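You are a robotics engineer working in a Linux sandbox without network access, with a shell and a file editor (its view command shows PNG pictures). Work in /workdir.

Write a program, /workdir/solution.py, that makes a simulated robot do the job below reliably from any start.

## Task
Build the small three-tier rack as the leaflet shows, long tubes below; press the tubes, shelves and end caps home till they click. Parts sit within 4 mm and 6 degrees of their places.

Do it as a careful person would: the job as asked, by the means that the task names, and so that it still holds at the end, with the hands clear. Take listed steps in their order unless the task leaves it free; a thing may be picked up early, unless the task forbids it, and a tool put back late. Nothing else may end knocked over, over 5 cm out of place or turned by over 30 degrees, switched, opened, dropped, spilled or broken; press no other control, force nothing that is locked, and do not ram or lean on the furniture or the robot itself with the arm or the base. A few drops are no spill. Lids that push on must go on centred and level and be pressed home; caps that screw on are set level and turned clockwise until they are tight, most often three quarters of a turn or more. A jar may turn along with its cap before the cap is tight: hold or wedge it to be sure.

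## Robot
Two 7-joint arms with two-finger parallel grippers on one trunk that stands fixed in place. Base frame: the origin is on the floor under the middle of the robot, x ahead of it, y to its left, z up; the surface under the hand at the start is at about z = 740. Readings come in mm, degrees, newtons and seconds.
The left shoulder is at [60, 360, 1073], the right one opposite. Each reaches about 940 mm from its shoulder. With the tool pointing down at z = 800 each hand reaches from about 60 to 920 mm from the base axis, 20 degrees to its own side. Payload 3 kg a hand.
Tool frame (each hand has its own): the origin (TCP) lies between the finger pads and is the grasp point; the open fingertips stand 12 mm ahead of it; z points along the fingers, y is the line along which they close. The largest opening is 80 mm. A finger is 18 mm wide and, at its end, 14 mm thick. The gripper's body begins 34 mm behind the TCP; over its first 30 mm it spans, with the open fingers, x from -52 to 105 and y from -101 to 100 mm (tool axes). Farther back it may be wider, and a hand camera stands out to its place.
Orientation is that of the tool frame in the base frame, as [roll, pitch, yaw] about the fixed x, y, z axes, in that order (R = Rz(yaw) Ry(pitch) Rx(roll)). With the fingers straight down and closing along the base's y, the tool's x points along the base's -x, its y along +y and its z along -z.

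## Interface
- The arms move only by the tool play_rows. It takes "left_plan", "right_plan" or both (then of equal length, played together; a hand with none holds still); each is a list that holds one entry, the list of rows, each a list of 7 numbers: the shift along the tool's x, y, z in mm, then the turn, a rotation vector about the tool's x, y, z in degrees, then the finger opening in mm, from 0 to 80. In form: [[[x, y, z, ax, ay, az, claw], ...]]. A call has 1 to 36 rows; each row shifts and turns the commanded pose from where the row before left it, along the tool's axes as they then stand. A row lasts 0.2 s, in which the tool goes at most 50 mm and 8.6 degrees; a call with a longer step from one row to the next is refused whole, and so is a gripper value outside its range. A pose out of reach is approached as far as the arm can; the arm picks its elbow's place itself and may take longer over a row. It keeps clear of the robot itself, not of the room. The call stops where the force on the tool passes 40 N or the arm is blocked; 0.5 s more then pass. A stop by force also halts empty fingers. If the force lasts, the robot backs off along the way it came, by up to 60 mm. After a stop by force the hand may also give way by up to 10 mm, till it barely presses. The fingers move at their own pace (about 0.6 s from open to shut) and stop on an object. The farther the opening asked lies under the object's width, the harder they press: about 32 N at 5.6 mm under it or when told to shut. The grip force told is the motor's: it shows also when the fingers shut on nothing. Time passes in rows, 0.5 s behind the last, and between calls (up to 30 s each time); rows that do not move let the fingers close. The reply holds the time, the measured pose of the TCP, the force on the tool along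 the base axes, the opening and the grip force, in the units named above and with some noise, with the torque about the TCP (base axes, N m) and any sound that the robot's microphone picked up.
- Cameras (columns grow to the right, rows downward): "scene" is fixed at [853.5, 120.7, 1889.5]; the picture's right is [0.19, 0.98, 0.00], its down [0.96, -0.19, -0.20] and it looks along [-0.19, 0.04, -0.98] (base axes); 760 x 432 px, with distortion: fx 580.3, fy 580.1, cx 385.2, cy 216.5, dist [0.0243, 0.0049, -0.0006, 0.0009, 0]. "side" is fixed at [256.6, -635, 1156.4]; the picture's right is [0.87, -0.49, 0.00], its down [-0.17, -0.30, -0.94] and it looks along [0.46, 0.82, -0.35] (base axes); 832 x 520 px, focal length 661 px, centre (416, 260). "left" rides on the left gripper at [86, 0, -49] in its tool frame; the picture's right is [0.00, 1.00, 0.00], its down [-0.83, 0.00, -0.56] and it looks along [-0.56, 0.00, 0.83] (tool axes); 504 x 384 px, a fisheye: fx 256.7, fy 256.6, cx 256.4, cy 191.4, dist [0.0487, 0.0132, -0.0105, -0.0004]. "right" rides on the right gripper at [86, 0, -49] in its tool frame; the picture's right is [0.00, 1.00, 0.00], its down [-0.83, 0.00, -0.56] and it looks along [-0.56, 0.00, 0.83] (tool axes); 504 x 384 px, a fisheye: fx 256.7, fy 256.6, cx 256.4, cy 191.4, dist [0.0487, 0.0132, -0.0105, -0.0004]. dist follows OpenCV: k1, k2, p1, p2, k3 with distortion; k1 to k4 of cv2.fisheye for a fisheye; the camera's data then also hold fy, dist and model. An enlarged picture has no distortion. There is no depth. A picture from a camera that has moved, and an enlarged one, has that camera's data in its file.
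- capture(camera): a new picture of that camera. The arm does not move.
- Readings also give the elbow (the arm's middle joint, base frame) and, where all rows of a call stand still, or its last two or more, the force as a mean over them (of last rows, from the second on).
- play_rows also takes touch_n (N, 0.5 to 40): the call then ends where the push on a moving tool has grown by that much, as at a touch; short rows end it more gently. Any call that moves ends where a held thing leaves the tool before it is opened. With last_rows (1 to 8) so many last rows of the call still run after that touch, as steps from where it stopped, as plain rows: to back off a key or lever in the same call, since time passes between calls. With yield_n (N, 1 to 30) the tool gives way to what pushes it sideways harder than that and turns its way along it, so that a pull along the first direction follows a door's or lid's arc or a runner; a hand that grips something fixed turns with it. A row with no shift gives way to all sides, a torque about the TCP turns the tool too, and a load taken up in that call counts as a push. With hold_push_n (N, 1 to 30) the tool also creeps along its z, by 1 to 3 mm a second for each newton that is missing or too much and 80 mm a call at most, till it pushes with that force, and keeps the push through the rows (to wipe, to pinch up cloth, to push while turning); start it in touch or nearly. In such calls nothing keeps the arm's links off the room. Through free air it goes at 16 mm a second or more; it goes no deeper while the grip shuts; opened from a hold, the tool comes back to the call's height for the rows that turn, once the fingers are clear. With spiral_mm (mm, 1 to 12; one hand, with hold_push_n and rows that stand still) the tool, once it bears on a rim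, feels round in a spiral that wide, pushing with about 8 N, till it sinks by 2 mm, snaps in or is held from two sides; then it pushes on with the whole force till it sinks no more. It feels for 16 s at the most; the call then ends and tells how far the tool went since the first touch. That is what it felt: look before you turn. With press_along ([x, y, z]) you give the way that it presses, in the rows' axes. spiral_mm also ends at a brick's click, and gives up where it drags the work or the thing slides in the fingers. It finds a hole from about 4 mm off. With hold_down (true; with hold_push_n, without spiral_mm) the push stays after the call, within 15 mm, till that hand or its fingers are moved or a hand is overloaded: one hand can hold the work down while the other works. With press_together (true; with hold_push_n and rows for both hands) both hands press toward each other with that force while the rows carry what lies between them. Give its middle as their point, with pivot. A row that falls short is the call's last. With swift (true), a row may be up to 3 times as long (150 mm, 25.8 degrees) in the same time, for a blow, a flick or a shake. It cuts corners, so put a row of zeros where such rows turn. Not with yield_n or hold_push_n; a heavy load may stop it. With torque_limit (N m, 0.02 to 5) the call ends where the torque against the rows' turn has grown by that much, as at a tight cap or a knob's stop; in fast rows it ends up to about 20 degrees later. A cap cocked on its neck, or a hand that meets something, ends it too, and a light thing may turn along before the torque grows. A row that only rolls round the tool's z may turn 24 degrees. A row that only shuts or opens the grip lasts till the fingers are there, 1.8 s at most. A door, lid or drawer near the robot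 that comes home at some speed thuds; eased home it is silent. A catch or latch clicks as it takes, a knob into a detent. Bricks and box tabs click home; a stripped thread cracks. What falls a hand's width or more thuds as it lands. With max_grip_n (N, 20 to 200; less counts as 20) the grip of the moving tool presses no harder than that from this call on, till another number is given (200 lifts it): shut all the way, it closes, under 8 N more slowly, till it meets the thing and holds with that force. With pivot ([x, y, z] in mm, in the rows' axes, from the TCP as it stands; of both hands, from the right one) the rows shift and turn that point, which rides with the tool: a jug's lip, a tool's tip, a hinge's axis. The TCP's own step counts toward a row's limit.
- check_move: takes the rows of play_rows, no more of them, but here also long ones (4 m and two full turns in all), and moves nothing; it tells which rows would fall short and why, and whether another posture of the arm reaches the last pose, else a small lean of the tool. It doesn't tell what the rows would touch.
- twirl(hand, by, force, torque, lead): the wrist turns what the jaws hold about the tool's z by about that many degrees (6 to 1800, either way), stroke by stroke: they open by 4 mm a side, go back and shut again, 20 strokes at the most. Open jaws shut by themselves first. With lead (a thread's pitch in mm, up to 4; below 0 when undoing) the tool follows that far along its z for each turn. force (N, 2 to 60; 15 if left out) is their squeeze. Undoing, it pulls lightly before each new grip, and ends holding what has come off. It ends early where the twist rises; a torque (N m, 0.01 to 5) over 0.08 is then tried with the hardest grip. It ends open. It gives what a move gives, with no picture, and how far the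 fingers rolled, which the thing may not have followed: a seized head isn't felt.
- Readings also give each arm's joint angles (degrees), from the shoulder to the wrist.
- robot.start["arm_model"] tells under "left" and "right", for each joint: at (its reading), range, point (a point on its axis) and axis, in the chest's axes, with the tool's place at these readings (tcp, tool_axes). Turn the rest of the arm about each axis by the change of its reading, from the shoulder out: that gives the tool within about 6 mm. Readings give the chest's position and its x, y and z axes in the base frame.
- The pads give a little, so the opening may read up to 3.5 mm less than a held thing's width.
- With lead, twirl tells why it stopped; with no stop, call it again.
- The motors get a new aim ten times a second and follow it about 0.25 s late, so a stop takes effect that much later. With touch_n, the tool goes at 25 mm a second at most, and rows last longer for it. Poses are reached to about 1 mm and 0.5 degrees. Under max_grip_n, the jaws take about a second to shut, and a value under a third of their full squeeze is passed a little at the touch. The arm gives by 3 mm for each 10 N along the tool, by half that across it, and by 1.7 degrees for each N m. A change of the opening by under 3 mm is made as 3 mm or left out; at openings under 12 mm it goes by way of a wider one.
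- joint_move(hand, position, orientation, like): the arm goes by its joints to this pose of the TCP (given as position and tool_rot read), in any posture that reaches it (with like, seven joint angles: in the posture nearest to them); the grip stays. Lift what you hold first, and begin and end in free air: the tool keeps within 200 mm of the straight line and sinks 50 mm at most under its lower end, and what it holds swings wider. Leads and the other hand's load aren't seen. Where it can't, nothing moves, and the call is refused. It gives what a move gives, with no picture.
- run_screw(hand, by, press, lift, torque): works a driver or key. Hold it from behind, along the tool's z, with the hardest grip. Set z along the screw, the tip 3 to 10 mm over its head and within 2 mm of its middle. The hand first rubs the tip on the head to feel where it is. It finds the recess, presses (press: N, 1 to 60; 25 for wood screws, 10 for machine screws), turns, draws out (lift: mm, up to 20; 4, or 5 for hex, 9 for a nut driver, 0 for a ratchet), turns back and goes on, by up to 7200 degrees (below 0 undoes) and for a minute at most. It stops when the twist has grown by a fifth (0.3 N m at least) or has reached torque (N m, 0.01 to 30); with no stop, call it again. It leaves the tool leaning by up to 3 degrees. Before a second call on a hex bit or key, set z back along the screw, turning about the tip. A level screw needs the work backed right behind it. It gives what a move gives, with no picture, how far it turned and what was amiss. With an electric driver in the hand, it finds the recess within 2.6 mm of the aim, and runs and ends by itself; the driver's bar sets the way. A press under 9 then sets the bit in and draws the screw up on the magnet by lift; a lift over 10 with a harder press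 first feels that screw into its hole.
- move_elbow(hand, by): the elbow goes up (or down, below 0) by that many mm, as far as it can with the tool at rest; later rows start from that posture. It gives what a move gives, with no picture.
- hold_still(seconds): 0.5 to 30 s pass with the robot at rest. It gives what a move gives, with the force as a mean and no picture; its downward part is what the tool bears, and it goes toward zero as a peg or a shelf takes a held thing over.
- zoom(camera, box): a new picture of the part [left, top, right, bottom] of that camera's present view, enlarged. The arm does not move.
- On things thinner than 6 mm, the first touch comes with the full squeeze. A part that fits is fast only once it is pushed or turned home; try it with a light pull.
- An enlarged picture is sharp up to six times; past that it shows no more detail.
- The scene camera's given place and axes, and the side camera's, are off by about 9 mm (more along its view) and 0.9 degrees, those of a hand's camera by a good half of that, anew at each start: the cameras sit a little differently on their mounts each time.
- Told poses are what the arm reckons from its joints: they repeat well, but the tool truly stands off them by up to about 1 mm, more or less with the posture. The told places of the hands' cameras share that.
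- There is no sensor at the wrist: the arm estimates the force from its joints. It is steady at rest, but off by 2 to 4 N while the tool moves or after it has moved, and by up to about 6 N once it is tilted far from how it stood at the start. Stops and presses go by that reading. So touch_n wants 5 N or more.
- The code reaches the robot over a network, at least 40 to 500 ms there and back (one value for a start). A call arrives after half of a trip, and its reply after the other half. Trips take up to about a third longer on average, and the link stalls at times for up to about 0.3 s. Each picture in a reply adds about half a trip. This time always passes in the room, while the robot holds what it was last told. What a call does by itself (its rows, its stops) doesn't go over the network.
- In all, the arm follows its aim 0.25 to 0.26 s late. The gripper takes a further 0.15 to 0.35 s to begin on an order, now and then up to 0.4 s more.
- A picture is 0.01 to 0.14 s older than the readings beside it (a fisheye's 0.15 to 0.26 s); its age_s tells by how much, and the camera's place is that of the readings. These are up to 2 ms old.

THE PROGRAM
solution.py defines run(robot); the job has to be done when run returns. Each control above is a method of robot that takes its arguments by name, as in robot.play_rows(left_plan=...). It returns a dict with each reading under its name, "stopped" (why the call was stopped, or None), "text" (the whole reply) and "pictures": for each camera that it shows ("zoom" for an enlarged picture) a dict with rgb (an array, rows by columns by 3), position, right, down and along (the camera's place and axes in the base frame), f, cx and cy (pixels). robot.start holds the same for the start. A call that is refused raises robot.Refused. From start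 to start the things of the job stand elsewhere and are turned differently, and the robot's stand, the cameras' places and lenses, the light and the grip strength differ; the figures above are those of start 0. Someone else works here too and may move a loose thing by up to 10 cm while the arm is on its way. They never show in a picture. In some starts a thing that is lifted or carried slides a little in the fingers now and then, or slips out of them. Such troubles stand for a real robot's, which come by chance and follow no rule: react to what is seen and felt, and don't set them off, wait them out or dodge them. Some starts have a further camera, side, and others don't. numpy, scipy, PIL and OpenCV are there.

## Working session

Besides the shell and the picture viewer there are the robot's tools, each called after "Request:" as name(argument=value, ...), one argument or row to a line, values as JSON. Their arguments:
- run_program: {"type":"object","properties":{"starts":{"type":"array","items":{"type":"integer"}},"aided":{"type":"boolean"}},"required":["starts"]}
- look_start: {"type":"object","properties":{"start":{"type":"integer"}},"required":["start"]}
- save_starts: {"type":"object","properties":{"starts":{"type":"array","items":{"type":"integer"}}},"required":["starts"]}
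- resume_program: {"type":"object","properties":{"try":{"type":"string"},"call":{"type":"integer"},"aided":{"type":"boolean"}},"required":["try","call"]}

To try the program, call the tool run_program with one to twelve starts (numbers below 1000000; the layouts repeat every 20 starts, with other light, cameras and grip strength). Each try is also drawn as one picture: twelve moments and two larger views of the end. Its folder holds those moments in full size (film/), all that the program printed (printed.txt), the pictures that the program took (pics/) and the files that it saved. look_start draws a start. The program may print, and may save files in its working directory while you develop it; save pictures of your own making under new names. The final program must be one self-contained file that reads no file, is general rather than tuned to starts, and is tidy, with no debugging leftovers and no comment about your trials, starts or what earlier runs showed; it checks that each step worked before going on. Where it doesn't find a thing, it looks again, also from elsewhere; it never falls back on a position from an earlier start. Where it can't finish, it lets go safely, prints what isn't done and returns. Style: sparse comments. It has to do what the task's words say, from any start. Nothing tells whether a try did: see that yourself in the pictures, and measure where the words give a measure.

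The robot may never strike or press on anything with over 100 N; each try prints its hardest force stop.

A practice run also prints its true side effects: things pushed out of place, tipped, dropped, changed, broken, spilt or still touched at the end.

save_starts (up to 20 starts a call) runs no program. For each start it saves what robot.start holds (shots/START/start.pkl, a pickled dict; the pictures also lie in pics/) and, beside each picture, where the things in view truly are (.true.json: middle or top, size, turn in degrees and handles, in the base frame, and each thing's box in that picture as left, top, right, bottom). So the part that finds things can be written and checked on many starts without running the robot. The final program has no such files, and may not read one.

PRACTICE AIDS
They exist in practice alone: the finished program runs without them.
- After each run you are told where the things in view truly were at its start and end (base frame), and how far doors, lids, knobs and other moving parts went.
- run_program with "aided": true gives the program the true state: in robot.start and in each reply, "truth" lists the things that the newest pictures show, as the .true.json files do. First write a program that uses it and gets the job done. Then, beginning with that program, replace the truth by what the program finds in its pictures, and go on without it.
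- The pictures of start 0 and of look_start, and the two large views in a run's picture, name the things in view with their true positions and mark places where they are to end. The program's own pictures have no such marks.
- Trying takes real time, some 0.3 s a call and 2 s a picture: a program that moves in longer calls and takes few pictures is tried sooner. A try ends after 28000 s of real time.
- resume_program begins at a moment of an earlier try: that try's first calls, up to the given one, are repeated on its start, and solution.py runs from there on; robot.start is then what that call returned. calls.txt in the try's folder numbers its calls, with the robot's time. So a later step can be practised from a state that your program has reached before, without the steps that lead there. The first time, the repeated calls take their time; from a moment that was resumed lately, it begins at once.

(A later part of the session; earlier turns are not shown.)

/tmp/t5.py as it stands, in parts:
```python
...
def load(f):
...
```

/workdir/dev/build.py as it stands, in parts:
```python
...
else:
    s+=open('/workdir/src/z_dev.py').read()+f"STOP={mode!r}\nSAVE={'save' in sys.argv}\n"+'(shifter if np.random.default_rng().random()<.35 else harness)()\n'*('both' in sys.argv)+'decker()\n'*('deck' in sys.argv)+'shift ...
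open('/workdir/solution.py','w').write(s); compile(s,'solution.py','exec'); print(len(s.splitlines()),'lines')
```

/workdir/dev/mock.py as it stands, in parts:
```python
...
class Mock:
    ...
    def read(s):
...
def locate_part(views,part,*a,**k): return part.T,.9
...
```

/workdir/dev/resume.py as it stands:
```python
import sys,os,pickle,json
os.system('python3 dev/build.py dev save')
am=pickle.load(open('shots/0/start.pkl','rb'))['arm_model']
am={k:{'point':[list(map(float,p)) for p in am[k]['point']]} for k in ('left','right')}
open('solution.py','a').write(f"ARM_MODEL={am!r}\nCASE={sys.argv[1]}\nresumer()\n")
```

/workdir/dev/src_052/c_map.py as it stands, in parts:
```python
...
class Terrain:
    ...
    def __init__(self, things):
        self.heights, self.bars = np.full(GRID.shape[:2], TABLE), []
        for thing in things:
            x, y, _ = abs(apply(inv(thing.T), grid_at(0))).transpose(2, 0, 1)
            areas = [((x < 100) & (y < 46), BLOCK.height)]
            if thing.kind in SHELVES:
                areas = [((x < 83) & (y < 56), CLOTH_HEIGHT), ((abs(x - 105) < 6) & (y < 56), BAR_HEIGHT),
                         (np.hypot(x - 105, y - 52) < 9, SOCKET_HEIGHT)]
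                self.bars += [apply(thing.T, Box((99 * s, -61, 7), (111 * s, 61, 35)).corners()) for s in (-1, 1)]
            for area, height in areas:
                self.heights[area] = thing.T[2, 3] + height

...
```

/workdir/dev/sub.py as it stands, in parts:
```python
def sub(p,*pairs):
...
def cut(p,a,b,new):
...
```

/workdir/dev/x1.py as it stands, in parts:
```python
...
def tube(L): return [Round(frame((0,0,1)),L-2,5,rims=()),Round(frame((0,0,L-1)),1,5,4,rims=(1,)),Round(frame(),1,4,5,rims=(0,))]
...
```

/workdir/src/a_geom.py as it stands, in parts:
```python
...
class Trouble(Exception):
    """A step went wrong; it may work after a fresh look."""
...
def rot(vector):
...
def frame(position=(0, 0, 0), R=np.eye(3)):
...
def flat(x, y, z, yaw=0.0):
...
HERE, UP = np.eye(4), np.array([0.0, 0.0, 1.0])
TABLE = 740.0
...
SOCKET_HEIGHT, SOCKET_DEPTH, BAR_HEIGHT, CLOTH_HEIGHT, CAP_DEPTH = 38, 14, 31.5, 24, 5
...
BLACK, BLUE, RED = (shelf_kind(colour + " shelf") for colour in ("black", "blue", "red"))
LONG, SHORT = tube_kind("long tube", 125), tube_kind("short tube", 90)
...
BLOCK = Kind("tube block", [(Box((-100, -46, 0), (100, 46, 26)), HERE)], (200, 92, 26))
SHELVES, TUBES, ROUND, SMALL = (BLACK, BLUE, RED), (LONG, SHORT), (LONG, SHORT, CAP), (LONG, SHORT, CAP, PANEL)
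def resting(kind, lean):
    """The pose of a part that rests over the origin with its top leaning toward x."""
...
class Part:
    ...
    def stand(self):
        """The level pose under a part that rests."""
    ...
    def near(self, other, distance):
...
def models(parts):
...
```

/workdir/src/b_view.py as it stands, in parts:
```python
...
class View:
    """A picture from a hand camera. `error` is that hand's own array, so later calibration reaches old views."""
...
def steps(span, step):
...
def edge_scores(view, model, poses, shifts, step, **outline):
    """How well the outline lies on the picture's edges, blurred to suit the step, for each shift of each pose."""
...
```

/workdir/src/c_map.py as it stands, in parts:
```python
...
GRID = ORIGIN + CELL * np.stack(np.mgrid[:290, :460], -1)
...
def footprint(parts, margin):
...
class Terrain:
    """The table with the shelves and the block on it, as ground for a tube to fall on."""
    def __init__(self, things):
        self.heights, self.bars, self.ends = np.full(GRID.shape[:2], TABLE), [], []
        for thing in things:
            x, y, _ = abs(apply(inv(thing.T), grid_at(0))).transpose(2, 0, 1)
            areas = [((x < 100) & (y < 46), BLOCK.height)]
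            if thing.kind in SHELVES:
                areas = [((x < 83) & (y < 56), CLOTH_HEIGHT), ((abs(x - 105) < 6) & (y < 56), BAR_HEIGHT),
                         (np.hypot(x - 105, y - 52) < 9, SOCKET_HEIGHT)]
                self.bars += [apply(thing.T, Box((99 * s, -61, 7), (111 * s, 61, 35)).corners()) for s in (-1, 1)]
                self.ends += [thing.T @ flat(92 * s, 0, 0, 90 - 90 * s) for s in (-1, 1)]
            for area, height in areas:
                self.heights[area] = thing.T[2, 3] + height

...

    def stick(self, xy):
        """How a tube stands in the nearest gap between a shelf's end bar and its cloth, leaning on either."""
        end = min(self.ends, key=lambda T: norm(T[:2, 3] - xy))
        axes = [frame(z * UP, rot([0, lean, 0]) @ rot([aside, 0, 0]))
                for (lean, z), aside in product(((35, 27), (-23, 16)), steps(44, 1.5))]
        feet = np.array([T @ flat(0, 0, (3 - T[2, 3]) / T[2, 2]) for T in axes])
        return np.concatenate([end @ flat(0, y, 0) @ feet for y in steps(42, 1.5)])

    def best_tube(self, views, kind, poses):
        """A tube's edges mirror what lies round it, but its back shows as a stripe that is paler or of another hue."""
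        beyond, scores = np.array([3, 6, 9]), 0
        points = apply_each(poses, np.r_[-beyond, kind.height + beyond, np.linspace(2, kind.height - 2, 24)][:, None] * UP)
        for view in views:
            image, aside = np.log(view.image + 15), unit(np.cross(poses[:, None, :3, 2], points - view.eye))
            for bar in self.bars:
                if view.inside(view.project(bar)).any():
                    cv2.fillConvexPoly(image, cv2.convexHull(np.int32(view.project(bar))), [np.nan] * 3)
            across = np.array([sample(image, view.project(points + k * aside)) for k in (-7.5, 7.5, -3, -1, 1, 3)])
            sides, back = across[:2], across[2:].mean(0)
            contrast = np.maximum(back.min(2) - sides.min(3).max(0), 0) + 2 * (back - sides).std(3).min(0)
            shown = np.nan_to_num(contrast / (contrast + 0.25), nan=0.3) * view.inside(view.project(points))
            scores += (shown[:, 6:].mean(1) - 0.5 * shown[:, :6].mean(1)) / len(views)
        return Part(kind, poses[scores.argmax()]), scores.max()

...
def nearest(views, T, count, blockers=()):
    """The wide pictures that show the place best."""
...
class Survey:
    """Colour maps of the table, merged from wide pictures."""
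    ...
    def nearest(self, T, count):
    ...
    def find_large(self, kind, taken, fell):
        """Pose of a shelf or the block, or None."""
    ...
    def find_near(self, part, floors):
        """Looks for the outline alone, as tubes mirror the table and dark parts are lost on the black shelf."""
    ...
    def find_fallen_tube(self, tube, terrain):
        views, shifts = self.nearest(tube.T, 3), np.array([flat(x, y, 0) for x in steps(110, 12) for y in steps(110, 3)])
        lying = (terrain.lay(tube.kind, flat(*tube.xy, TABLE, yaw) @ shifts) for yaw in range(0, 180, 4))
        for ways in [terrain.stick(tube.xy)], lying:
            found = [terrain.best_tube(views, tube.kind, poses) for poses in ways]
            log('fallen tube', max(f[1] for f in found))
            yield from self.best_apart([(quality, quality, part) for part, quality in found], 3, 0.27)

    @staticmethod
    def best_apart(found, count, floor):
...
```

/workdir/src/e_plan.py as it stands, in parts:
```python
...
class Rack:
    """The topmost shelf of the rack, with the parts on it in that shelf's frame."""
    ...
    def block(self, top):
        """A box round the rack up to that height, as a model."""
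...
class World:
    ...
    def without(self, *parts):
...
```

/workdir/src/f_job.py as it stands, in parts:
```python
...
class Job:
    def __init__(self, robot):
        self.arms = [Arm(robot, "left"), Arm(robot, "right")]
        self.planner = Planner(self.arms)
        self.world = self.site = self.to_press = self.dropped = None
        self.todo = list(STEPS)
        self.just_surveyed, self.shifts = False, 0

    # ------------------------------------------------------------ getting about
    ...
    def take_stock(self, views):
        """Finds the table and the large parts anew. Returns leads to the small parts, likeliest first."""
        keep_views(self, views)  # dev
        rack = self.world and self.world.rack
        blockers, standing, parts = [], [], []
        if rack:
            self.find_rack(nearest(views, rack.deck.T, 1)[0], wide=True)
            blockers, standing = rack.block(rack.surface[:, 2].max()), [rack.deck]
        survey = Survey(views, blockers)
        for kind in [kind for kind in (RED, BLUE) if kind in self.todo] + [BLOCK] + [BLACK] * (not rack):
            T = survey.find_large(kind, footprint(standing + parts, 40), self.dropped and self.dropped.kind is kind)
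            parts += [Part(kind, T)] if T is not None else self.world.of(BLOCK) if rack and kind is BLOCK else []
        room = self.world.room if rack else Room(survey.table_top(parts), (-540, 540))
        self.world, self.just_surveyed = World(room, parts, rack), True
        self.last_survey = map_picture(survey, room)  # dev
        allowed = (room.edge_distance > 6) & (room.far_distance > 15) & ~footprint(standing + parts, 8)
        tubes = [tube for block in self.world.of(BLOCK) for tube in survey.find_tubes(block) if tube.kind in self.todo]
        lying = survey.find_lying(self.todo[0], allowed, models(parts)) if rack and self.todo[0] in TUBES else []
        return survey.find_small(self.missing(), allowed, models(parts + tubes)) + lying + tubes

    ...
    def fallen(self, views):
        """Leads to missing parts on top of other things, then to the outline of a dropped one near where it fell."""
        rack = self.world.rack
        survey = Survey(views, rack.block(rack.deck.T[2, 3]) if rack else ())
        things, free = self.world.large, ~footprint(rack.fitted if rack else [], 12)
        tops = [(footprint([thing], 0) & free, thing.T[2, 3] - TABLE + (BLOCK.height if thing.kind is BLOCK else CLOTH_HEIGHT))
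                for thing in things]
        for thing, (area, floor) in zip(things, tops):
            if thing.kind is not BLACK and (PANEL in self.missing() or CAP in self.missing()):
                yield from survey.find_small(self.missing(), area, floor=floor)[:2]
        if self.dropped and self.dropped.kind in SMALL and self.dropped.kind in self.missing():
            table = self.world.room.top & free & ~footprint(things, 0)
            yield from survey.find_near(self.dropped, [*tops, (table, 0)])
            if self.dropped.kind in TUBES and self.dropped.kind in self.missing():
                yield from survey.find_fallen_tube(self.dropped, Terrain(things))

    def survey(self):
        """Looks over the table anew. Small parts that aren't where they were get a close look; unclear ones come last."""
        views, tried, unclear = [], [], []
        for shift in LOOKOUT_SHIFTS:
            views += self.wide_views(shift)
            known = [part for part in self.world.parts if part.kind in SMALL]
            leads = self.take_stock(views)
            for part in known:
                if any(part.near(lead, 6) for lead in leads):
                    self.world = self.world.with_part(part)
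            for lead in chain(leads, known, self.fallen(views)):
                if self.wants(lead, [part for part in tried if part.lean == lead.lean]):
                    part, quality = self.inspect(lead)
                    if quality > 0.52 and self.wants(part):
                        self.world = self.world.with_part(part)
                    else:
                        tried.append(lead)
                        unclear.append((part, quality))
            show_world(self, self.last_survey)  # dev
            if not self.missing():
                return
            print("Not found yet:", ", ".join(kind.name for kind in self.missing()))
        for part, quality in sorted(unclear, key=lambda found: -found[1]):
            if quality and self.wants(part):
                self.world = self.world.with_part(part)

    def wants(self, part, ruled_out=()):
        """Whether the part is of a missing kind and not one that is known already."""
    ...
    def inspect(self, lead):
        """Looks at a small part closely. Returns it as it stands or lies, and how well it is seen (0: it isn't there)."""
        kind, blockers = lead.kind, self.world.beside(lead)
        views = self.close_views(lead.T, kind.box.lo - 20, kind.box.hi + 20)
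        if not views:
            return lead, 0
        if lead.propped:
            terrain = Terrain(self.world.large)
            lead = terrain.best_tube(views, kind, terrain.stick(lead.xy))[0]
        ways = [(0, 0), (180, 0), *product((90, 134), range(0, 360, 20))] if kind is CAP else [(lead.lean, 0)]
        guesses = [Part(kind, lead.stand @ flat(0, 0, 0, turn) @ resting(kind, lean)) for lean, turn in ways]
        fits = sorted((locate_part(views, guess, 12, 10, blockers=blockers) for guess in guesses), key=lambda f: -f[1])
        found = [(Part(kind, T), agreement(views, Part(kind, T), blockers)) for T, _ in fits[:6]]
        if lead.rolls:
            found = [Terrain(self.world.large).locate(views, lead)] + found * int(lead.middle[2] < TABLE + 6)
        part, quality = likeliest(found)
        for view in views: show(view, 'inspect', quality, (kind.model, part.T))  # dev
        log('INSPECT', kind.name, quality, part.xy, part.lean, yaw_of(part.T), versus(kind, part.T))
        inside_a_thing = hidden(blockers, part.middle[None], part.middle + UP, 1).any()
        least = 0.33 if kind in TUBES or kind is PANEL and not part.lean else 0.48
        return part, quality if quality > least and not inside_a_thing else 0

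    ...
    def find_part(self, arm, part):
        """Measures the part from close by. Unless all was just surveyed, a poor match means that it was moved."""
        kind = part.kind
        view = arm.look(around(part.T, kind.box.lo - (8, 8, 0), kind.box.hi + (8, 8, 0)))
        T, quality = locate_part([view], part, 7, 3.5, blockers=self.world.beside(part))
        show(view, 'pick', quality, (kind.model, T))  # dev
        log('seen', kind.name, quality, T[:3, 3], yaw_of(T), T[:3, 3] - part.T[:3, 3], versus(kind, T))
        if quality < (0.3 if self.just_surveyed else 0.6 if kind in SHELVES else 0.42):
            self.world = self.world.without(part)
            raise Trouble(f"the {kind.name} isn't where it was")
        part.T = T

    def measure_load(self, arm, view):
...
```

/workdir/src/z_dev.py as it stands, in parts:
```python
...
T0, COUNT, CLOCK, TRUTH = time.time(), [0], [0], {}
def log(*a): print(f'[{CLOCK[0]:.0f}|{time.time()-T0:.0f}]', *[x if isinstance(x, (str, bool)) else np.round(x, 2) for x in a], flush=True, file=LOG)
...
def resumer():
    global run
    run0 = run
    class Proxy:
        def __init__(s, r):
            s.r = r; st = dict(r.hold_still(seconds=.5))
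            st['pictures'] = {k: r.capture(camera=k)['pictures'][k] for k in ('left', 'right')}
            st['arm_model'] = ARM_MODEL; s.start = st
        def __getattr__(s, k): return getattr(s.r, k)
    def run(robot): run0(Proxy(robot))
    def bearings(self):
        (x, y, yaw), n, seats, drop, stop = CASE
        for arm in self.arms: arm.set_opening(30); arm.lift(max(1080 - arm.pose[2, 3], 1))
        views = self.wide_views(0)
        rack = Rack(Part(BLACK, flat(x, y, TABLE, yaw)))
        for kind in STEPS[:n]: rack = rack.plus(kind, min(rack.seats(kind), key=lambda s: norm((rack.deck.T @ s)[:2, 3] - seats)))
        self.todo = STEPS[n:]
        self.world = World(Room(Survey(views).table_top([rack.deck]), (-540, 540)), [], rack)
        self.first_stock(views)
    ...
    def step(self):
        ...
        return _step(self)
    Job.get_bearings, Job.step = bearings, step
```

```bash
cd /workdir; cat > /tmp/ed.py <<'E'
exec(open('dev/sub.py').read())
cut('src/c_map.py', '    def stick(self, xy):', '    def best_tube', '')
sub('src/c_map.py',
 ('''        for ways in [terrain.stick(tube.xy)], lying:
            found = [terrain.best_tube(views, tube.kind, poses) for poses in ways]
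            log('fallen tube', max(f[1] for f in found))
            yield from self.best_apart([(quality, quality, part) for part, quality in found], 3, 0.27)
''', '''        found = [terrain.best_tube(views, tube.kind, poses) for poses in lying]
        log('fallen tube', max(f[1] for f in found))
        return self.best_apart([(quality, quality, part) for part, quality in found], 3, 0.27)

    def find_stuck_tube(self, tube, things):
        """Leads to a tube that stands in the gap between a shelf's end bar and its cloth, leaning on either."""
        ends = [thing.T @ flat(92 * s, 0, 0, 90 - 90 * s) for thing in things if thing.kind in SHELVES for s in (-1, 1)]
        shifts, model, found = np.array(list(product(steps(2, 2), steps(42, 2), [0]))), tube.kind.model, []
        for end in [end for end in ends if norm(end[:2, 3] - tube.xy) < 120]:
            views, blockers, guesses = self.nearest(end, 3), models(things) + self.blockers, []
            for (lean, z), aside in product(((35, 27), (-23, 16)), steps(42, 3)):
                R = rot([0, lean, 0]) @ rot([aside, 0, 0])
                T = frame(z * UP, R) @ flat(0, 0, (3 - z) / R[2, 2])
                scores = sum(edge_scores(view, model, [end @ T], shifts @ R, 2, blockers=blockers) for view in views)
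                guesses.append((end @ frame(shifts[scores.argmax()]) @ T, scores.max()))
            for T, _ in sorted(guesses, key=lambda guess: -guess[1])[:6]:
                T, quality = locate_part(views, Part(tube.kind, T), 12, 10, blockers=blockers)
                found.append((quality, quality, Part(tube.kind, T)))
        log('stuck tube', max((f[0] for f in found), default=0))
        return [part for part in self.best_apart(found, 2, 0.45) if part.propped]
'''),
 ('self.heights, self.bars, self.ends = np.full(GRID.shape[:2], TABLE), [], []', 'self.heights, self.bars = np.full(GRID.shape[:2], TABLE), []'),
 ('                self.ends += [thing.T @ flat(92 * s, 0, 0, 90 - 90 * s) for s in (-1, 1)]\n', ''))
sub('src/f_job.py',
 ('''        if lead.propped:
            terrain = Terrain(self.world.large)
            lead = terrain.best_tube(views, kind, terrain.stick(lead.xy))[0]
''', ''),
 ('''            yield from survey.find_near(self.dropped, [*tops, (table, 0)])
''', '''            if self.dropped.kind in TUBES:
                yield from survey.find_stuck_tube(self.dropped, things)
            yield from survey.find_near(self.dropped, [*tops, (table, 0)])
'''),
 ('''        tops = [(footprint([thing], 0) & free, thing.T[2, 3] - TABLE + (BLOCK.height if thing.kind is BLOCK else CLOTH_HEIGHT))
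                for thing in things]
''', '''        heights = [thing.T[2, 3] + (BLOCK.height if thing.kind is BLOCK else CLOTH_HEIGHT) for thing in things]
        tops = [(footprint([thing], 0) & free, height - TABLE) for thing, height in zip(things, heights)]
'''),
 ('''        survey = Survey(views, blockers)
        for kind in [kind for kind in (RED, BLUE) if kind in self.todo] + [BLOCK] + [BLACK] * (not rack):
            T = survey.find_large(kind, footprint(standing + parts, 40), self.dropped and self.dropped.kind is kind)
''', '''        survey, dropped = Survey(views, blockers), self.dropped and self.dropped.kind
        for kind in [kind for kind in (RED, BLUE) if kind in self.todo] + [BLOCK] + [BLACK] * (not rack):
            T = survey.find_large(kind, footprint(standing + parts, 40), kind is dropped)
'''),
 ("        self.just_surveyed, self.shifts = False, 0\n", "        self.just_surveyed, self.shifts, self.missed = False, 0, []\n"),
 ("            if quality and self.wants(part):\n", "            if quality and self.wants(part) and sum(part.near(other, 15) for other in self.missed) < 2:\n"),
 ('''            self.world = self.world.without(part)
            raise Trouble(f"the fingers missed the {name}")
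''', '''            self.world = self.world.without(part)
            self.missed.append(part)
            raise Trouble(f"the fingers missed the {name}")
'''))
sub('src/z_dev.py', ('''    Job.get_bearings, Job.step = bearings, step
''', '''    _wide = Job.wide_views
    def wide(self, shift):
        if time.time() - T0 > 330: raise RuntimeError('time is up')
        return _wide(self, shift)
    Job.get_bearings, Job.step, Job.wide_views = bearings, step, wide
'''))
E
cat dev/sub.py; python3 /tmp/ed.py; cat > dev/t_stick2.py <<'E'
exec(open('/workdir/dev/lib.py').read())
d='/workdir/runs/056_start233/'
deck=Part(BLACK,flat(487.8,-53.1,TABLE,-90)); rack=Rack(deck)
for f in ('survey012','survey038'):
    vv,E,_=pickle.load(open(d+f+'.pkl','rb')); vs=[View(p,t,30,E[k]) for p,t,k in vv]
    S=Survey(vs,rack.block(TABLE))
    L=S.find_stuck_tube(Part(LONG,flat(445,50,TABLE)),[deck]); print([(p.middle,p.lean) for p in L])
lead=L[0]
print(np.abs(lead.stand@flat(0,0,0,0)@resting(LONG,lead.lean)-lead.T).max())
class A: pass
E
OMP_NUM_THREADS=1 timeout 100 python3 dev/t_stick2.py; sed -n '/^def resting/,/^@/p' src/a_geom.py; cat dev/mock.py | head -60
```

```text
def sub(p,*pairs):
    p='/workdir/'+p; s=open(p).read()
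    for a,b in pairs:
        assert s.count(a)==1,(p,s.count(a),a)
        s=s.replace(a,b)
    open(p,'w').write(s)
def cut(p,a,b,new):
    p='/workdir/'+p; s=open(p).read(); assert s.count(a)==1,(a,s.count(a)); i=s.index(a); j=s.index(b,i+1) if b else len(s); open(p,'w').write(s[:i]+new+s[j:])
    stuck tube 0.71
[(array([466.75,  52.66, 792.73]), 35)]
    stuck tube 0.55
[(array([467.36,  52.47, 791.7 ]), 36), (array([437.45,  21.56, 798.28]), 24)]
1.0658141036401503e-14
def resting(kind, lean):
    """The pose of a part that rests over the origin with its top leaning toward x."""
    if not lean:
        return HERE
    T = frame(R=rot([0, lean, 0])) @ flat(0, 0, -kind.height / 2)
    return raised(T, -min(apply(pose, solid.edges(UP, 1)[0])[:, 2].min() for solid, pose in placed(kind.model, T)))


@dataclass(eq=False)
exec(open('/workdir/dev/lib.py').read())
import traceback
KINDS={k.name:k for k in (BLACK,BLUE,RED,LONG,SHORT,PANEL,CAP,BLOCK)}
S0=pickle.load(open('/workdir/shots/0/start.pkl','rb'))
class Mock:
    class Refused(Exception): pass
    def __init__(s):
        s.start=dict(S0); s.P={'left':down((470,90,1100)),'right':down((470,-90,1100))}; s.P['left']=down((390,390,1130)); s.w={'left':80,'right':80}; s.rows=0; s.start.update(s.read()); s.paths=[]
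    def read(s):
        r={'stopped':None,'heard':'snap','time_s':0}
        for k,T in s.P.items():
            r.update({k+'_position':T[:3,3].copy(),k+'_tool_rot':Rotation.from_matrix(T[:3,:3]).as_euler('xyz',degrees=True),k+'_grip_width':s.w[k],k+'_joint angles':[0]*7,k+'_force':np.zeros(3),k+'_wrist_torque':np.zeros(3)})
        return r
    def play_rows(s,left_plan=None,right_plan=None,**o):
        k='left' if left_plan else 'right'; rows=(left_plan or right_plan)[0]; assert len(rows)<=36
        path=[]
        for r in rows:
            assert norm(r[:3])<=50 and norm(r[3:6])<=8.6,r
            s.P[k]=s.P[k]@twist(r[:6]); s.w[k]=r[6]; s.rows+=1; path.append(s.P[k])
        s.hook(k,np.array(path))
        return s.read()
class Dummy:
    def __init__(s,T): s.tool=T
Arm.look=lambda s,points=None: Dummy(s.pose)
Arm.holds=lambda s: True
Job.measure_load=lambda *a: None
def _on_seat(s,arm,kind,seat):
    s.count_in(kind,seat,True); return True
Job.find_on_seat=_on_seat
Job.lies_level=lambda *a: True
def locate(views,model,T,*a,**k): return T,.9
def fit(views,model,T,*a,**k): return T,.9
def locate_part(views,part,*a,**k): return part.T,.9
def load_world(d):
    top,parts,T=pickle.load(open(d+'/world.pkl','rb'))
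    return World(Room(top,(-540,540)),[Part(KINDS[n],P) for n,P in parts])
def draw(w,extra=()):
    im=np.dstack([w.room.top*70]*3).astype(np.uint8); col={BLACK:(255,255,255),BLUE:(255,128,0),RED:(0,0,255),PANEL:(0,255,0),CAP:(0,255,255)}
    for p,c,th in [(p,col.get(p.kind,(0,128,255)),1) for p in w.parts]+list(extra):
        q=(apply(p.T,p.kind.box.corners()[[0,2,6,4]])[:,:2]-ORIGIN)/CELL; cv2.polylines(im,[np.int32(q[:,::-1].round())],True,c,th)
    return np.ascontiguousarray(im[::-1,::-1][40:,20:-20])
def trial(d,verb=False):
    VERB[0]=False; L=[]
    def lg(*a):
        L.append(a)
        if verb and a[0] not in('seen','held','rack','align','short','press','pressed','level','DONE','gripped'): print('   ',*[x if isinstance(x,(str,bool)) else np.round(x,1) for x in a])
    globals()['log']=lg
    r=Mock(); job=Job(r); job.world=load_world(d); w0=World(job.world.room,[Part(p.kind,p.T.copy()) for p in job.world.parts]); bad=[0]; wall=[99]
    def hook(k,path):
        a=job.arms[k=='right']; bad[0]+=int(np.isinf(a.posture(path)[2]).sum()); wall[0]=min(wall[0],job.world.without(*job.world.parts).with_rack(None).clearances(a,path,a.opening,a.load)[1].min())
    r.hook=hook; t=time.time(); msg='ok'; extra=[]; extra2=[]; t1=0
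    try:
        for n in range(45):
            job.step()
            if n==0: t1=time.time()-t
            if job.world.rack and not extra: extra=[(Part(BLACK,job.world.rack.deck.T),(255,0,255),2)]
            extra2+=[(Part(p.kind,p.T),(255,0,255),1) for p in job.world.of(PANEL,CAP) if not any(norm(p.xy-q.xy)<1 for q in w0.parts)]
            if not job.todo and not job.to_press: break
        else: msg='FAIL moves'
    except Trouble as e: msg='FAIL '+str(e)+f' ({len(job.todo)} left)'
```

```bash
cd /workdir; python3 dev/resume.py "((489,-53,-90),1,(541,52),(445,50),16)"
```

```text
2351 lines
```

Request:
resume_program(
  try="054_start233",
  call=217,
  aided=true,
)

```text
start 233: the program ran to its end; ended at 763 s after 135 calls; force stops 0; side effects: none; picture: runs/057_start233/film.png
truly, at the start (base frame, mm): black rack shelf middle [666.0, 203.0, 759.0], turned -100.0 degrees; stiff side panel middle [519.0, 10.0, 766.0], turned 179.0 degrees; stiff side panel middle [420.0, -131.0, 766.0], turned 153.0 degrees; stiff side panel middle [533.0, -92.0, 766.0], turned 85.0 degrees; stiff side panel middle [432.0, -279.0, 766.0], turned 65.0 degrees; long rack tube middle [707.0, -82.0, 807.0], turned -88.0 degrees; long rack tube middle [709.0, -130.0, 807.0], turned -88.0 degrees; long rack tube middle [711.0, -178.0, 807.0], turned -88.0 degrees; long rack tube middle [712.0, -226.0, 807.0], turned -88.0 degrees; blue rack shelf middle [735.0, 476.0, 759.0], turned 161.0 degrees; short rack tube middle [659.0, -84.0, 790.0], turned -88.0 degrees; short rack tube middle [661.0, -132.0, 790.0], turned -88.0 degrees; short rack tube middle [663.0, -180.0, 790.0], turned -88.0 degrees; short rack tube middle [664.0, -228.0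, 790.0], turned -88.0 degrees; red rack shelf middle [456.0, 476.0, 759.0], turned -102.0 degrees; end cap middle [532.0, 171.0, 750.0], turned -34.0 degrees
truly, at the end (base frame, mm): black rack shelf middle [488.0, -53.0, 759.0], turned -90.0 degrees; stiff side panel middle [634.0, 381.0, 766.0], turned -105.0 degrees; stiff side panel middle [472.0, 273.0, 766.0], turned -90.0 degrees; stiff side panel middle [724.0, -323.0, 766.0], turned 90.0 degrees; stiff side panel middle [432.0, -279.0, 766.0], turned 65.0 degrees; long rack tube middle [436.0, 52.0, 827.0], turned 14.0 degrees; long rack tube middle [540.0, 52.0, 827.0], turned -100.0 degrees; long rack tube middle [711.0, -178.0, 807.0], turned -88.0 degrees; long rack tube middle [712.0, -226.0, 807.0], turned -88.0 degrees; blue rack shelf middle [735.0, 476.0, 759.0], turned 161.0 degrees; short rack tube middle [660.0, -83.0, 790.0], turned -88.0 degrees; short rack tube middle [661.0, -131.0, 790.0], turned -88.0 degrees; short rack tube middle [663.0, -179.0, 790.0], turned -88.0 degrees; short rack tube middle [664.0, -227.0, 790.0], turned -88.0 degrees; red rack shelf middle [456.0, 476.0, 759.0], turned -102.0 degrees; end cap middle [532.0, 171.0, 750.0], turned -34.0 degrees
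The rack is built.
```

```bash
cd /workdir; grep -n -E "stuck|INSPECT|PICK|gripped|seen|held|press" runs/057_start233/log.txt | grep -v pic | head -20; python3 dev/build.py final; awk 'length>125{print FILENAME": "FNR": "length}' solution.py; grep -n -E "log\(|show\(|# dev|pickle|open\(|versus|trace" solution.py; python3 - <<'E'
import ast,re,collections
s=open('solution.py').read(); t=ast.parse(s)
names=collections.Counter(re.findall(r'[A-Za-z_]\w*',s))
defs=set()
for n in ast.walk(t):
    if isinstance(n,(ast.FunctionDef,ast.ClassDef)): defs.add(n.name)
    if isinstance(n,ast.Name) and isinstance(n.ctx,ast.Store): defs.add(n.id)
    if isinstance(n,ast.Attribute) and isinstance(n.ctx,ast.Store): defs.add(n.attr)
    if isinstance(n,ast.alias): defs.add(n.asname or n.name)
print('once:',[d for d in defs if names[d]==1])
import builtins
allstore=defs|{a.arg for n in ast.walk(t) if isinstance(n,ast.arguments) for a in n.args+n.kwonlyargs+[x for x in (n.vararg,n.kwarg) if x]}|{n.name for n in ast.walk(t) if isinstance(n,ast.ExceptHandler)}
print('undefined:',{n.id for n in ast.walk(t) if isinstance(n,ast.Name) and n.id not in allstore and not hasattr(builtins,n.id)})
for f in ast.walk(t):
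    if isinstance(f,ast.FunctionDef):
        st={n.id for n in ast.walk(f) if isinstance(n,ast.Name) and isinstance(n.ctx,ast.Store)}|{a.arg for a in f.args.args}
        ld={n.id for n in ast.walk(f) if isinstance(n,ast.Name) and isinstance(n.ctx,ast.Load)}
        u=st-ld-{'_','self'}
        if u: print(f.name,u)
E
diff dev/final_052.py solution.py
```

```text
111:[679|212] INSPECT long tube 0.09 [ 704.15 -127.71] 0 91.9 T[  6.8 -50.3  -0.5] tilt 0/0.0 dyaw 0
115:[689|222] INSPECT long tube 0.08 [700.3  -79.36] 0 91.9 T[ 10.7 -98.6  -0.5] tilt 0/0.0 dyaw 0
116:[689|225] stuck tube 0.69
120:[706|239] INSPECT long tube 0.76 [467.26  54.66] 35 97.91 T[-0.3  1.3  0.8] tilt 35/34.7 dyaw 2
128:[706|240] PICK long tube left [467.26  54.66] 2.6 -120.3 29.69  
132:[719|249] seen long tube 0.89 [482.8   22.92 741.49] 98.12 [0.87 0.63 0.75] T[-0.7  1.2 -0.1] tilt 35/34.4 dyaw 2
133:[726|254] gripped 9.2 -0.05
135:[738|271] held long tube 0.63 [-2.46 -0.49  9.4   0.48 -0.36  0.06]
143:[748|279] held long tube 0.73 [-2.61 -0.59  9.9   0.42 -0.32  0.05]
151:[756|285] press True True [-1.9 -2.8  1.2]
2116 lines
651:            image, aside = np.log(view.image + 15), unit(np.cross(poses[:, None, :3, 2], points - view.eye))
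690:        log = np.log(image + 10)
once: ['__lt__', '__bool__', '__post_init__']
undefined: set()
edges {'eye'}
245a246,254
>     def propped(self):
>         """Whether it is a shelf or tube that leans on something and can still be taken the usual way."""
>         return self.kind in SHELVES + TUBES and 0 < self.lean < 55
> 
>     @property
>     def toppled(self):
>         return self.lean > 0 and not self.propped
> 
>     @property
247c256
<         return self.kind in TUBES and self.lean > 0
---
>         return self.kind in TUBES and self.toppled
475a485,487
>     if part.propped:
>         return likeliest(fit(views, part.kind.model, part.T, [span / 3] * 3 + [turn / 2] * 3, reaches, **outline)
>                          for reaches in ((16, 12, 8, 6, 4, 3, 2, 2), (8, 6, 4, 3, 2, 2), (4, 3, 2, 2)))
610c622
<     """The table with the shelves and the block on it, as ground for a tube to lie on."""
---
>     """The table with the shelves and the block on it, as ground for a tube to fall on."""
634c646
<     def best_lying(self, views, kind, stands):
---
>     def best_tube(self, views, kind, poses):
636c648
<         poses, beyond, scores = self.lay(kind, stands), np.array([3, 6, 9]), 0
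---
>         beyond, scores = np.array([3, 6, 9]), 0
653c665
<             tube, quality = self.best_lying(views, tube.kind, level(tube.stand) @ moves)
---
>             tube, quality = self.best_tube(views, tube.kind, self.lay(tube.kind, level(tube.stand) @ moves))
722c734
<     def find_large(self, kind, taken):
---
>     def find_large(self, kind, taken, fell):
741a754,755
>         if fell and found:
>             T, quality = self.find_propped(kind, T) or (T, quality)
743a758,770
>     def find_propped(self, kind, T):
>         """The pose of a shelf near T and how well it is seen, if it clearly leans on something."""
>         views, found = self.nearest(T, 3), []
>         for roll, pitch in product(steps(30, 10), steps(24, 6)):
>             guess = T @ twist([0, 0, 0, roll, pitch, 0])
>             guess = raised(guess, TABLE - apply(guess, kind.surface)[:, 2].min())
>             guess = slide(views[0], kind.model, guess, 24, 3, steps(6, 3), blockers=self.blockers)[0]
>             found.append(fit(views, kind.model, guess, (6, 6, 6, 4, 4, 4), (5, 3), blockers=self.blockers))
>         best, quality = likeliest(fit(views, kind.model, guess, (6, 6, 6, 4, 4, 4), blockers=self.blockers)
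>                                   for guess, _ in sorted(found, key=lambda f: -f[1])[:5])
>         lying_level = locate(views, kind.model, T, 6, 2, blockers=self.blockers)[1]
>         return (best, quality) if lean_of(best) > 1.5 and quality > lying_level + 0.05 else None
> 
820c847
<     def find_lying_near(self, tube, terrain):
---
>     def find_fallen_tube(self, tube, terrain):
822c849,850
<         found = [terrain.best_lying(views, tube.kind, flat(*tube.xy, TABLE, yaw) @ shifts) for yaw in range(0, 180, 4)]
---
>         lying = (terrain.lay(tube.kind, flat(*tube.xy, TABLE, yaw) @ shifts) for yaw in range(0, 180, 4))
>         found = [terrain.best_tube(views, tube.kind, poses) for poses in lying]
824a853,868
>     def find_stuck_tube(self, tube, things):
>         """Leads to a tube that stands in the gap between a shelf's end bar and its cloth, leaning on either."""
>         ends = [thing.T @ flat(92 * s, 0, 0, 90 - 90 * s) for thing in things if thing.kind in SHELVES for s in (-1, 1)]
>         shifts, model, found = np.array(list(product(steps(2, 2), steps(42, 2), [0]))), tube.kind.model, []
>         for end in [end for end in ends if norm(end[:2, 3] - tube.xy) < 120]:
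>             views, blockers, guesses = self.nearest(end, 3), models(things) + self.blockers, []
>             for (lean, z), aside in product(((35, 27), (-23, 16)), steps(42, 3)):
>                 R = rot([0, lean, 0]) @ rot([aside, 0, 0])
>                 T = frame(z * UP, R) @ flat(0, 0, (3 - z) / R[2, 2])
>                 scores = sum(edge_scores(view, model, [end @ T], shifts @ R, 2, blockers=blockers) for view in views)
>                 guesses.append((end @ frame(shifts[scores.argmax()]) @ T, scores.max()))
>             for T, _ in sorted(guesses, key=lambda guess: -guess[1])[:6]:
>                 T, quality = locate_part(views, Part(tube.kind, T), 12, 10, blockers=blockers)
>                 found.append((quality, quality, Part(tube.kind, T)))
>         return [part for part in self.best_apart(found, 2, 0.45) if part.propped]
> 
1032c1076
<     step = 360 if lean_of(T) > 1 else 10 if kind in ROUND else 180
---
>     step = 360 if Part(kind, T).toppled else 10 if kind in ROUND else 180
1173,1174c1217,1218
<         """The upright parts of those kinds."""
<         return [part for part in self.parts if part.kind in kinds and not part.lean]
---
>         """The parts of those kinds, but for toppled ones."""
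>         return [part for part in self.parts if part.kind in kinds and not part.toppled]
1474c1518
<             move = part.lean and (self.pass_on(world, part, deck) or self.right_cap(world, part, deck))
---
>             move = part.toppled and (self.pass_on(world, part, deck) or self.right_cap(world, part, deck))
1485c1529,1530
<         choices = [[(part, slot.seat) for part, slot, _ in pairs if slot.due]]
---
>         choices = [[(part, slot.seat) for part, slot, _ in pairs if slot.due],
>                    product([part for part in world.of(kind) if part.propped], rack.seats(kind))]
1558c1603
<         self.just_surveyed, self.shifts = False, 0
---
>         self.just_surveyed, self.shifts, self.missed = False, 0, []
1599c1644
<         survey = Survey(views, blockers)
---
>         survey, dropped = Survey(views, blockers), self.dropped and self.dropped.kind
1601c1646
<             T = survey.find_large(kind, footprint(standing + parts, 40))
---
>             T = survey.find_large(kind, footprint(standing + parts, 40), kind is dropped)
1620,1621c1665,1666
<         tops = [(footprint([thing], 0) & free, thing.T[2, 3] - TABLE + (BLOCK.height if thing.kind is BLOCK else CLOTH_HEIGHT))
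<                 for thing in things]
---
>         heights = [thing.T[2, 3] + (BLOCK.height if thing.kind is BLOCK else CLOTH_HEIGHT) for thing in things]
>         tops = [(footprint([thing], 0) & free, height - TABLE) for thing, height in zip(things, heights)]
1626a1672,1673
>             if self.dropped.kind in TUBES:
>                 yield from survey.find_stuck_tube(self.dropped, things)
1629c1676
<                 yield from survey.find_lying_near(self.dropped, Terrain(things))
---
>                 yield from survey.find_fallen_tube(self.dropped, Terrain(things))
1653c1700
<             if quality and self.wants(part):
---
>             if quality and self.wants(part) and sum(part.near(other, 15) for other in self.missed) < 2:
1770,1772c1817,1819
<         offset = inv(part.T) @ move.grasp
<         arm.opening, arm.grip, arm.knocked, arm.clicked = grip.opening, grip, False, False
<         self.travel(arm, raised(move.grasp, grip.hover))
---
>         offset, up = inv(part.T) @ move.grasp, part.T[:3, 2] if part.propped else UP
>         arm.opening, arm.grip, arm.clicked = grip.opening, grip, False
>         self.travel(arm, frame(grip.hover * up) @ move.grasp)
1775c1822
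<         self.just_surveyed = False
---
>         self.just_surveyed, arm.knocked = False, part.propped
1778c1825
<             above = raised(grasp, part.surface[:, 2].max() - grasp[2, 3] + 20)
---
>             above = frame((((part.surface - grasp[:3, 3]) @ up).max() + 20) * up) @ grasp
1788a1836
>             self.missed.append(part)
1793c1841
<         arm.lift(32, 12)
---
>         arm.follow([frame(32 * up / up[2]) @ arm.pose], 12)
```

```bash
cd /workdir; sed -n '/^class Arm/,/^# ---/p' solution.py; head -20 solution.py; sed -n 685,693p solution.py
```

```text
class Arm:
    def __init__(self, robot, side):
        self.robot, self.side, self.sign = robot, side, 1 if side == "left" else -1
        self.reading = robot.start
        self.shoulder = np.add(robot.start["chest position"], robot.start["arm_model"][side]["point"][1])
        self.lens = robot.start["pictures"][side]
        self.mount = inv(self.pose) @ camera_pose(self.lens)
        self.error = np.zeros(6)
        self.opening = min(self.read("grip_width"), 80)
        self.home = down((390, 390 * self.sign, 1130))
        self.load = self.taken = self.let_go = self.grip = self.pushing_at = None
        self.parked = self.clicked = self.knocked = False
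        self.snags = []

    def read(self, name):
        return self.reading[f"{self.side}_{name}"]

    @property
    def pose(self):
        return frame(self.read("position"), Rotation.from_euler("xyz", self.read("tool_rot"), degrees=True).as_matrix())

    def heading(self, position):
        offset = position[..., :2] - self.shoulder[:2]
        return np.degrees(np.arctan2(offset[..., 1], offset[..., 0]))

    def roll(self, poses):
        """About the angle of the last joint."""
        return wrap(self.sign * (yaw_of(poses) - self.heading(poses[..., :3, 3])) + 45) - 45

    def posture(self, poses):
        """Wrist, elbow and a measure of awkwardness (infinite out of reach) for tool poses, with the elbow up."""
        axis = poses[:, :3, 2]
        flange = poses[:, :3, 3] - HAND_LENGTH * axis
        outward = unit((flange - self.shoulder) * [1, 1, 0])
        wrist = flange - WRIST_OFFSET * unit(outward - (outward * axis).sum(1)[:, None] * axis)
        span = norm(wrist - self.shoulder, axis=1)
        along = (wrist - self.shoulder) / span[:, None]
        foot = (UPPER_ARM ** 2 - FOREARM ** 2 + span ** 2) / (2 * span)
        rise = np.sqrt(np.maximum(UPPER_ARM ** 2 - foot ** 2, 0))
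        elbow = self.shoulder + foot[:, None] * along + rise[:, None] * unit(UP - along[:, 2:] * along)
        bend = pitch(wrist - elbow, outward) - 12 - pitch(axis, outward)
        sideways = np.degrees(np.arcsin(abs((axis * np.cross(UP, outward)).sum(1))))
        skew = sideways / np.maximum(abs(bend), 8)
        roll = self.roll(poses)
        cost = 4 * ramp(span, 660, 705) ** 2 + 2 * ramp(span, 300, 250) + 3 * skew + (roll / 110) ** 2 + sideways / 20
        reached = (span < 705) & (span > 250) & (bend > -25) & (skew < 0.9) & (roll > -185) & (roll < 98)
        return wrist, elbow, np.where(reached, cost, np.inf)

    def balls(self, poses):
        """Centres of the FOREARM_BALLS. The forearm bulges out on the inner side of the wrist."""
        wrist, elbow, _ = self.posture(poses)
        inner = self.sign * unit(np.cross(wrist - self.shoulder, UP))
        return np.stack([wrist + along * unit(elbow - wrist) + aside * inner for along, aside, _ in FOREARM_BALLS], 1)

    def line(self, start, goal, step=40.0):
        turn = (self.sign * (self.roll(goal) - self.roll(start))
                + self.heading(goal[:3, 3]) - self.heading(start[:3, 3]))
        rest = rotvec(start[:3, :3].T @ rot([0, 0, -turn]) @ goal[:3, :3])
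        shift = goal[:3, 3] - start[:3, 3]
        count = int(max(1, np.ceil(norm(shift) / step), np.ceil((abs(turn) + norm(rest)) / 8.2)))
        return [frame(start[:3, 3] + t * shift, rot([0, 0, t * turn]) @ start[:3, :3] @ rot(t * rest))
                for t in np.arange(1, count + 1) / count]

    def ways(self, goal):
        """Ways to the goal and how roundabout each is. They may back out first or come in from the front."""
        start = self.pose
        hub = np.array([540, 170 * self.sign, max(start[2, 3], goal[2, 3])])
        ends = [(0, [], [])]
        for back, aside in product((110, 220), (0, -50, 50)):
            detour, shift = (back + abs(aside)) / 110, flat(-back, aside, 0)
            ends += [(detour, [shift @ start], []), (detour, [], [shift @ goal])]
        for detour, first, last in ends:
            a, b = [*first, start][0], [*last, goal][0]
            turns = [[], [frame(b[:3, 3], a[:3, :3])], [frame(a[:3, 3], b[:3, :3])],
                     [frame(hub, a[:3, :3]), frame(hub, b[:3, :3])], [down(hub, yaw_of(a)), down(hub, yaw_of(b))]]
            for extra, turn in enumerate(turns):
                yield detour + extra, [*first, *turn, *last, goal]

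    def play(self, poses, **options):
        """Plays the poses. Returns whether a touch ended the move; any other stop is trouble."""
        self.parked = False
        for first in range(0, len(poses), 36):
            batch = poses[first:first + 36]
            start = poses[first - 1] if first else self.pose if self.pushing_at is None else self.pushing_at
            rows = [[*map(float, untwist(inv(a) @ b)), float(self.opening)] for a, b in zip([start] + batch, batch)]
            self.reading = self.robot.play_rows(**{self.side + "_plan": [rows]}, **options)
            self.pushing_at = batch[-1] if "touch_n" in options and not self.reading["stopped"] else None
            self.clicked |= "snap" in str(self.reading.get("heard", ""))
            self.check_load()
            if self.reading["stopped"]:
                if "touch_n" in options:
                    return True
                raise Trouble(f"the {self.side} arm was stopped: {self.reading['stopped']}")
        if norm(self.pose[:3, 3] - poses[-1][:3, 3]) > 12 and "touch_n" not in options:
            raise Trouble(f"the {self.side} arm fell short")
        return False

    def check_load(self):
        if self.load and not self.holds():
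            self.unload()
            raise Slipped(f"the {self.let_go.kind.name} left the fingers")

    def unload(self):
        self.let_go, self.load = Part(self.load.kind, self.pose @ self.load.T), None

    def straighten(self):
        """Straight moves let the elbow wander sideways; this brings it back with the tool at rest."""
        joints, pose = self.read("joint angles"), self.pose
        if abs(joints[2]) > 16:
            like = [-self.sign * self.heading(pose[:3, 3]), joints[1], 0, joints[3], 0, joints[5], self.roll(pose)]
            try:
                self.reading = self.robot.joint_move(hand=self.side, position=self.read("position"),
                                                     orientation=self.read("tool_rot"), like=[*map(float, like)])
            except self.robot.Refused:
                return
            self.check_load()

    def follow(self, waypoints, step=40.0, rest=0, **options):
        poses = [self.pose]
        for goal in waypoints:
            poses += self.line(poses[-1], goal, step)
        return self.play(poses[1:] + poses[-1:] * rest, **options)

    def lift(self, height, step=30.0):
        self.follow([raised(self.pose, height)], step)

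    def lower(self, start, goal, step=4.0, touch=7.0):
        """Feels its way from start down to goal. Returns by how much it stays above the goal."""
        self.follow([start, goal], step, touch_n=touch)
        return self.pose[2, 3] - goal[2, 3]

    def set_opening(self, opening):
        self.opening = opening
        self.play([self.pose])

    def release(self):
        self.unload()
        self.set_opening(self.grip.opening)

    def holds(self):
        low, high = self.grip.widths
        return low < self.read("grip_width") < high

    def look(self, points=None):
        """A wide picture, or an enlarged one that takes in the points."""
        if points is None:
            picture = self.robot.capture(camera=self.side)["pictures"][self.side]
        else:
            uv = project(self.lens, self.pose @ self.mount, points)
            size = np.array(self.lens["rgb"].shape[1::-1])
            half = np.clip(np.ptp(uv, axis=0) / 2 + 10, 75, size / 2)
            middle = np.clip((uv.min(0) + uv.max(0)) / 2, half, size - half)
            low, high = np.clip([middle - half, middle + half], 0, size)
            picture = self.robot.zoom(camera=self.side, box=[float(v) for v in (*low, *high)])["pictures"]["zoom"]
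        return View(picture, self.pose, self.read("grip_width"), self.error)


# ---------------------------------------------------------------- what stands where
"""Builds the three-tier rack with both arms, guided by the hand cameras.

Lengths are in mm, angles in degrees. Poses are 4x4 matrices; a part's origin is the middle of its foot.
"""
from collections import Counter
from dataclasses import dataclass, replace
from itertools import chain, product

import cv2
import numpy as np
from numpy.linalg import inv, norm
from scipy.optimize import least_squares, linear_sum_assignment
from scipy.spatial import KDTree
from scipy.spatial.transform import Rotation


class Trouble(Exception):
    """A step went wrong; it may work after a fresh look."""


        tints = {hand: self.table_tint([view for view in views if view.hand == hand]) for hand in hands}
        self.colours = [self.classify(view, tints[view.hand]) for view in views]

    @staticmethod
    def tint(image):
        log = np.log(image + 10)
        return log[..., [0, 2]] - log[..., 1:2]

    def table_tint(self, views):
```

```bash
cd /workdir; cp solution.py dev/final_058.py; rm -rf dev/src_058; cp -r src dev/src_058; python3 -c "import solution"; rm -rf __pycache__; md5sum solution.py
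```

```text
07e51856bdc11c07380daf78e3495be8  solution.py
```

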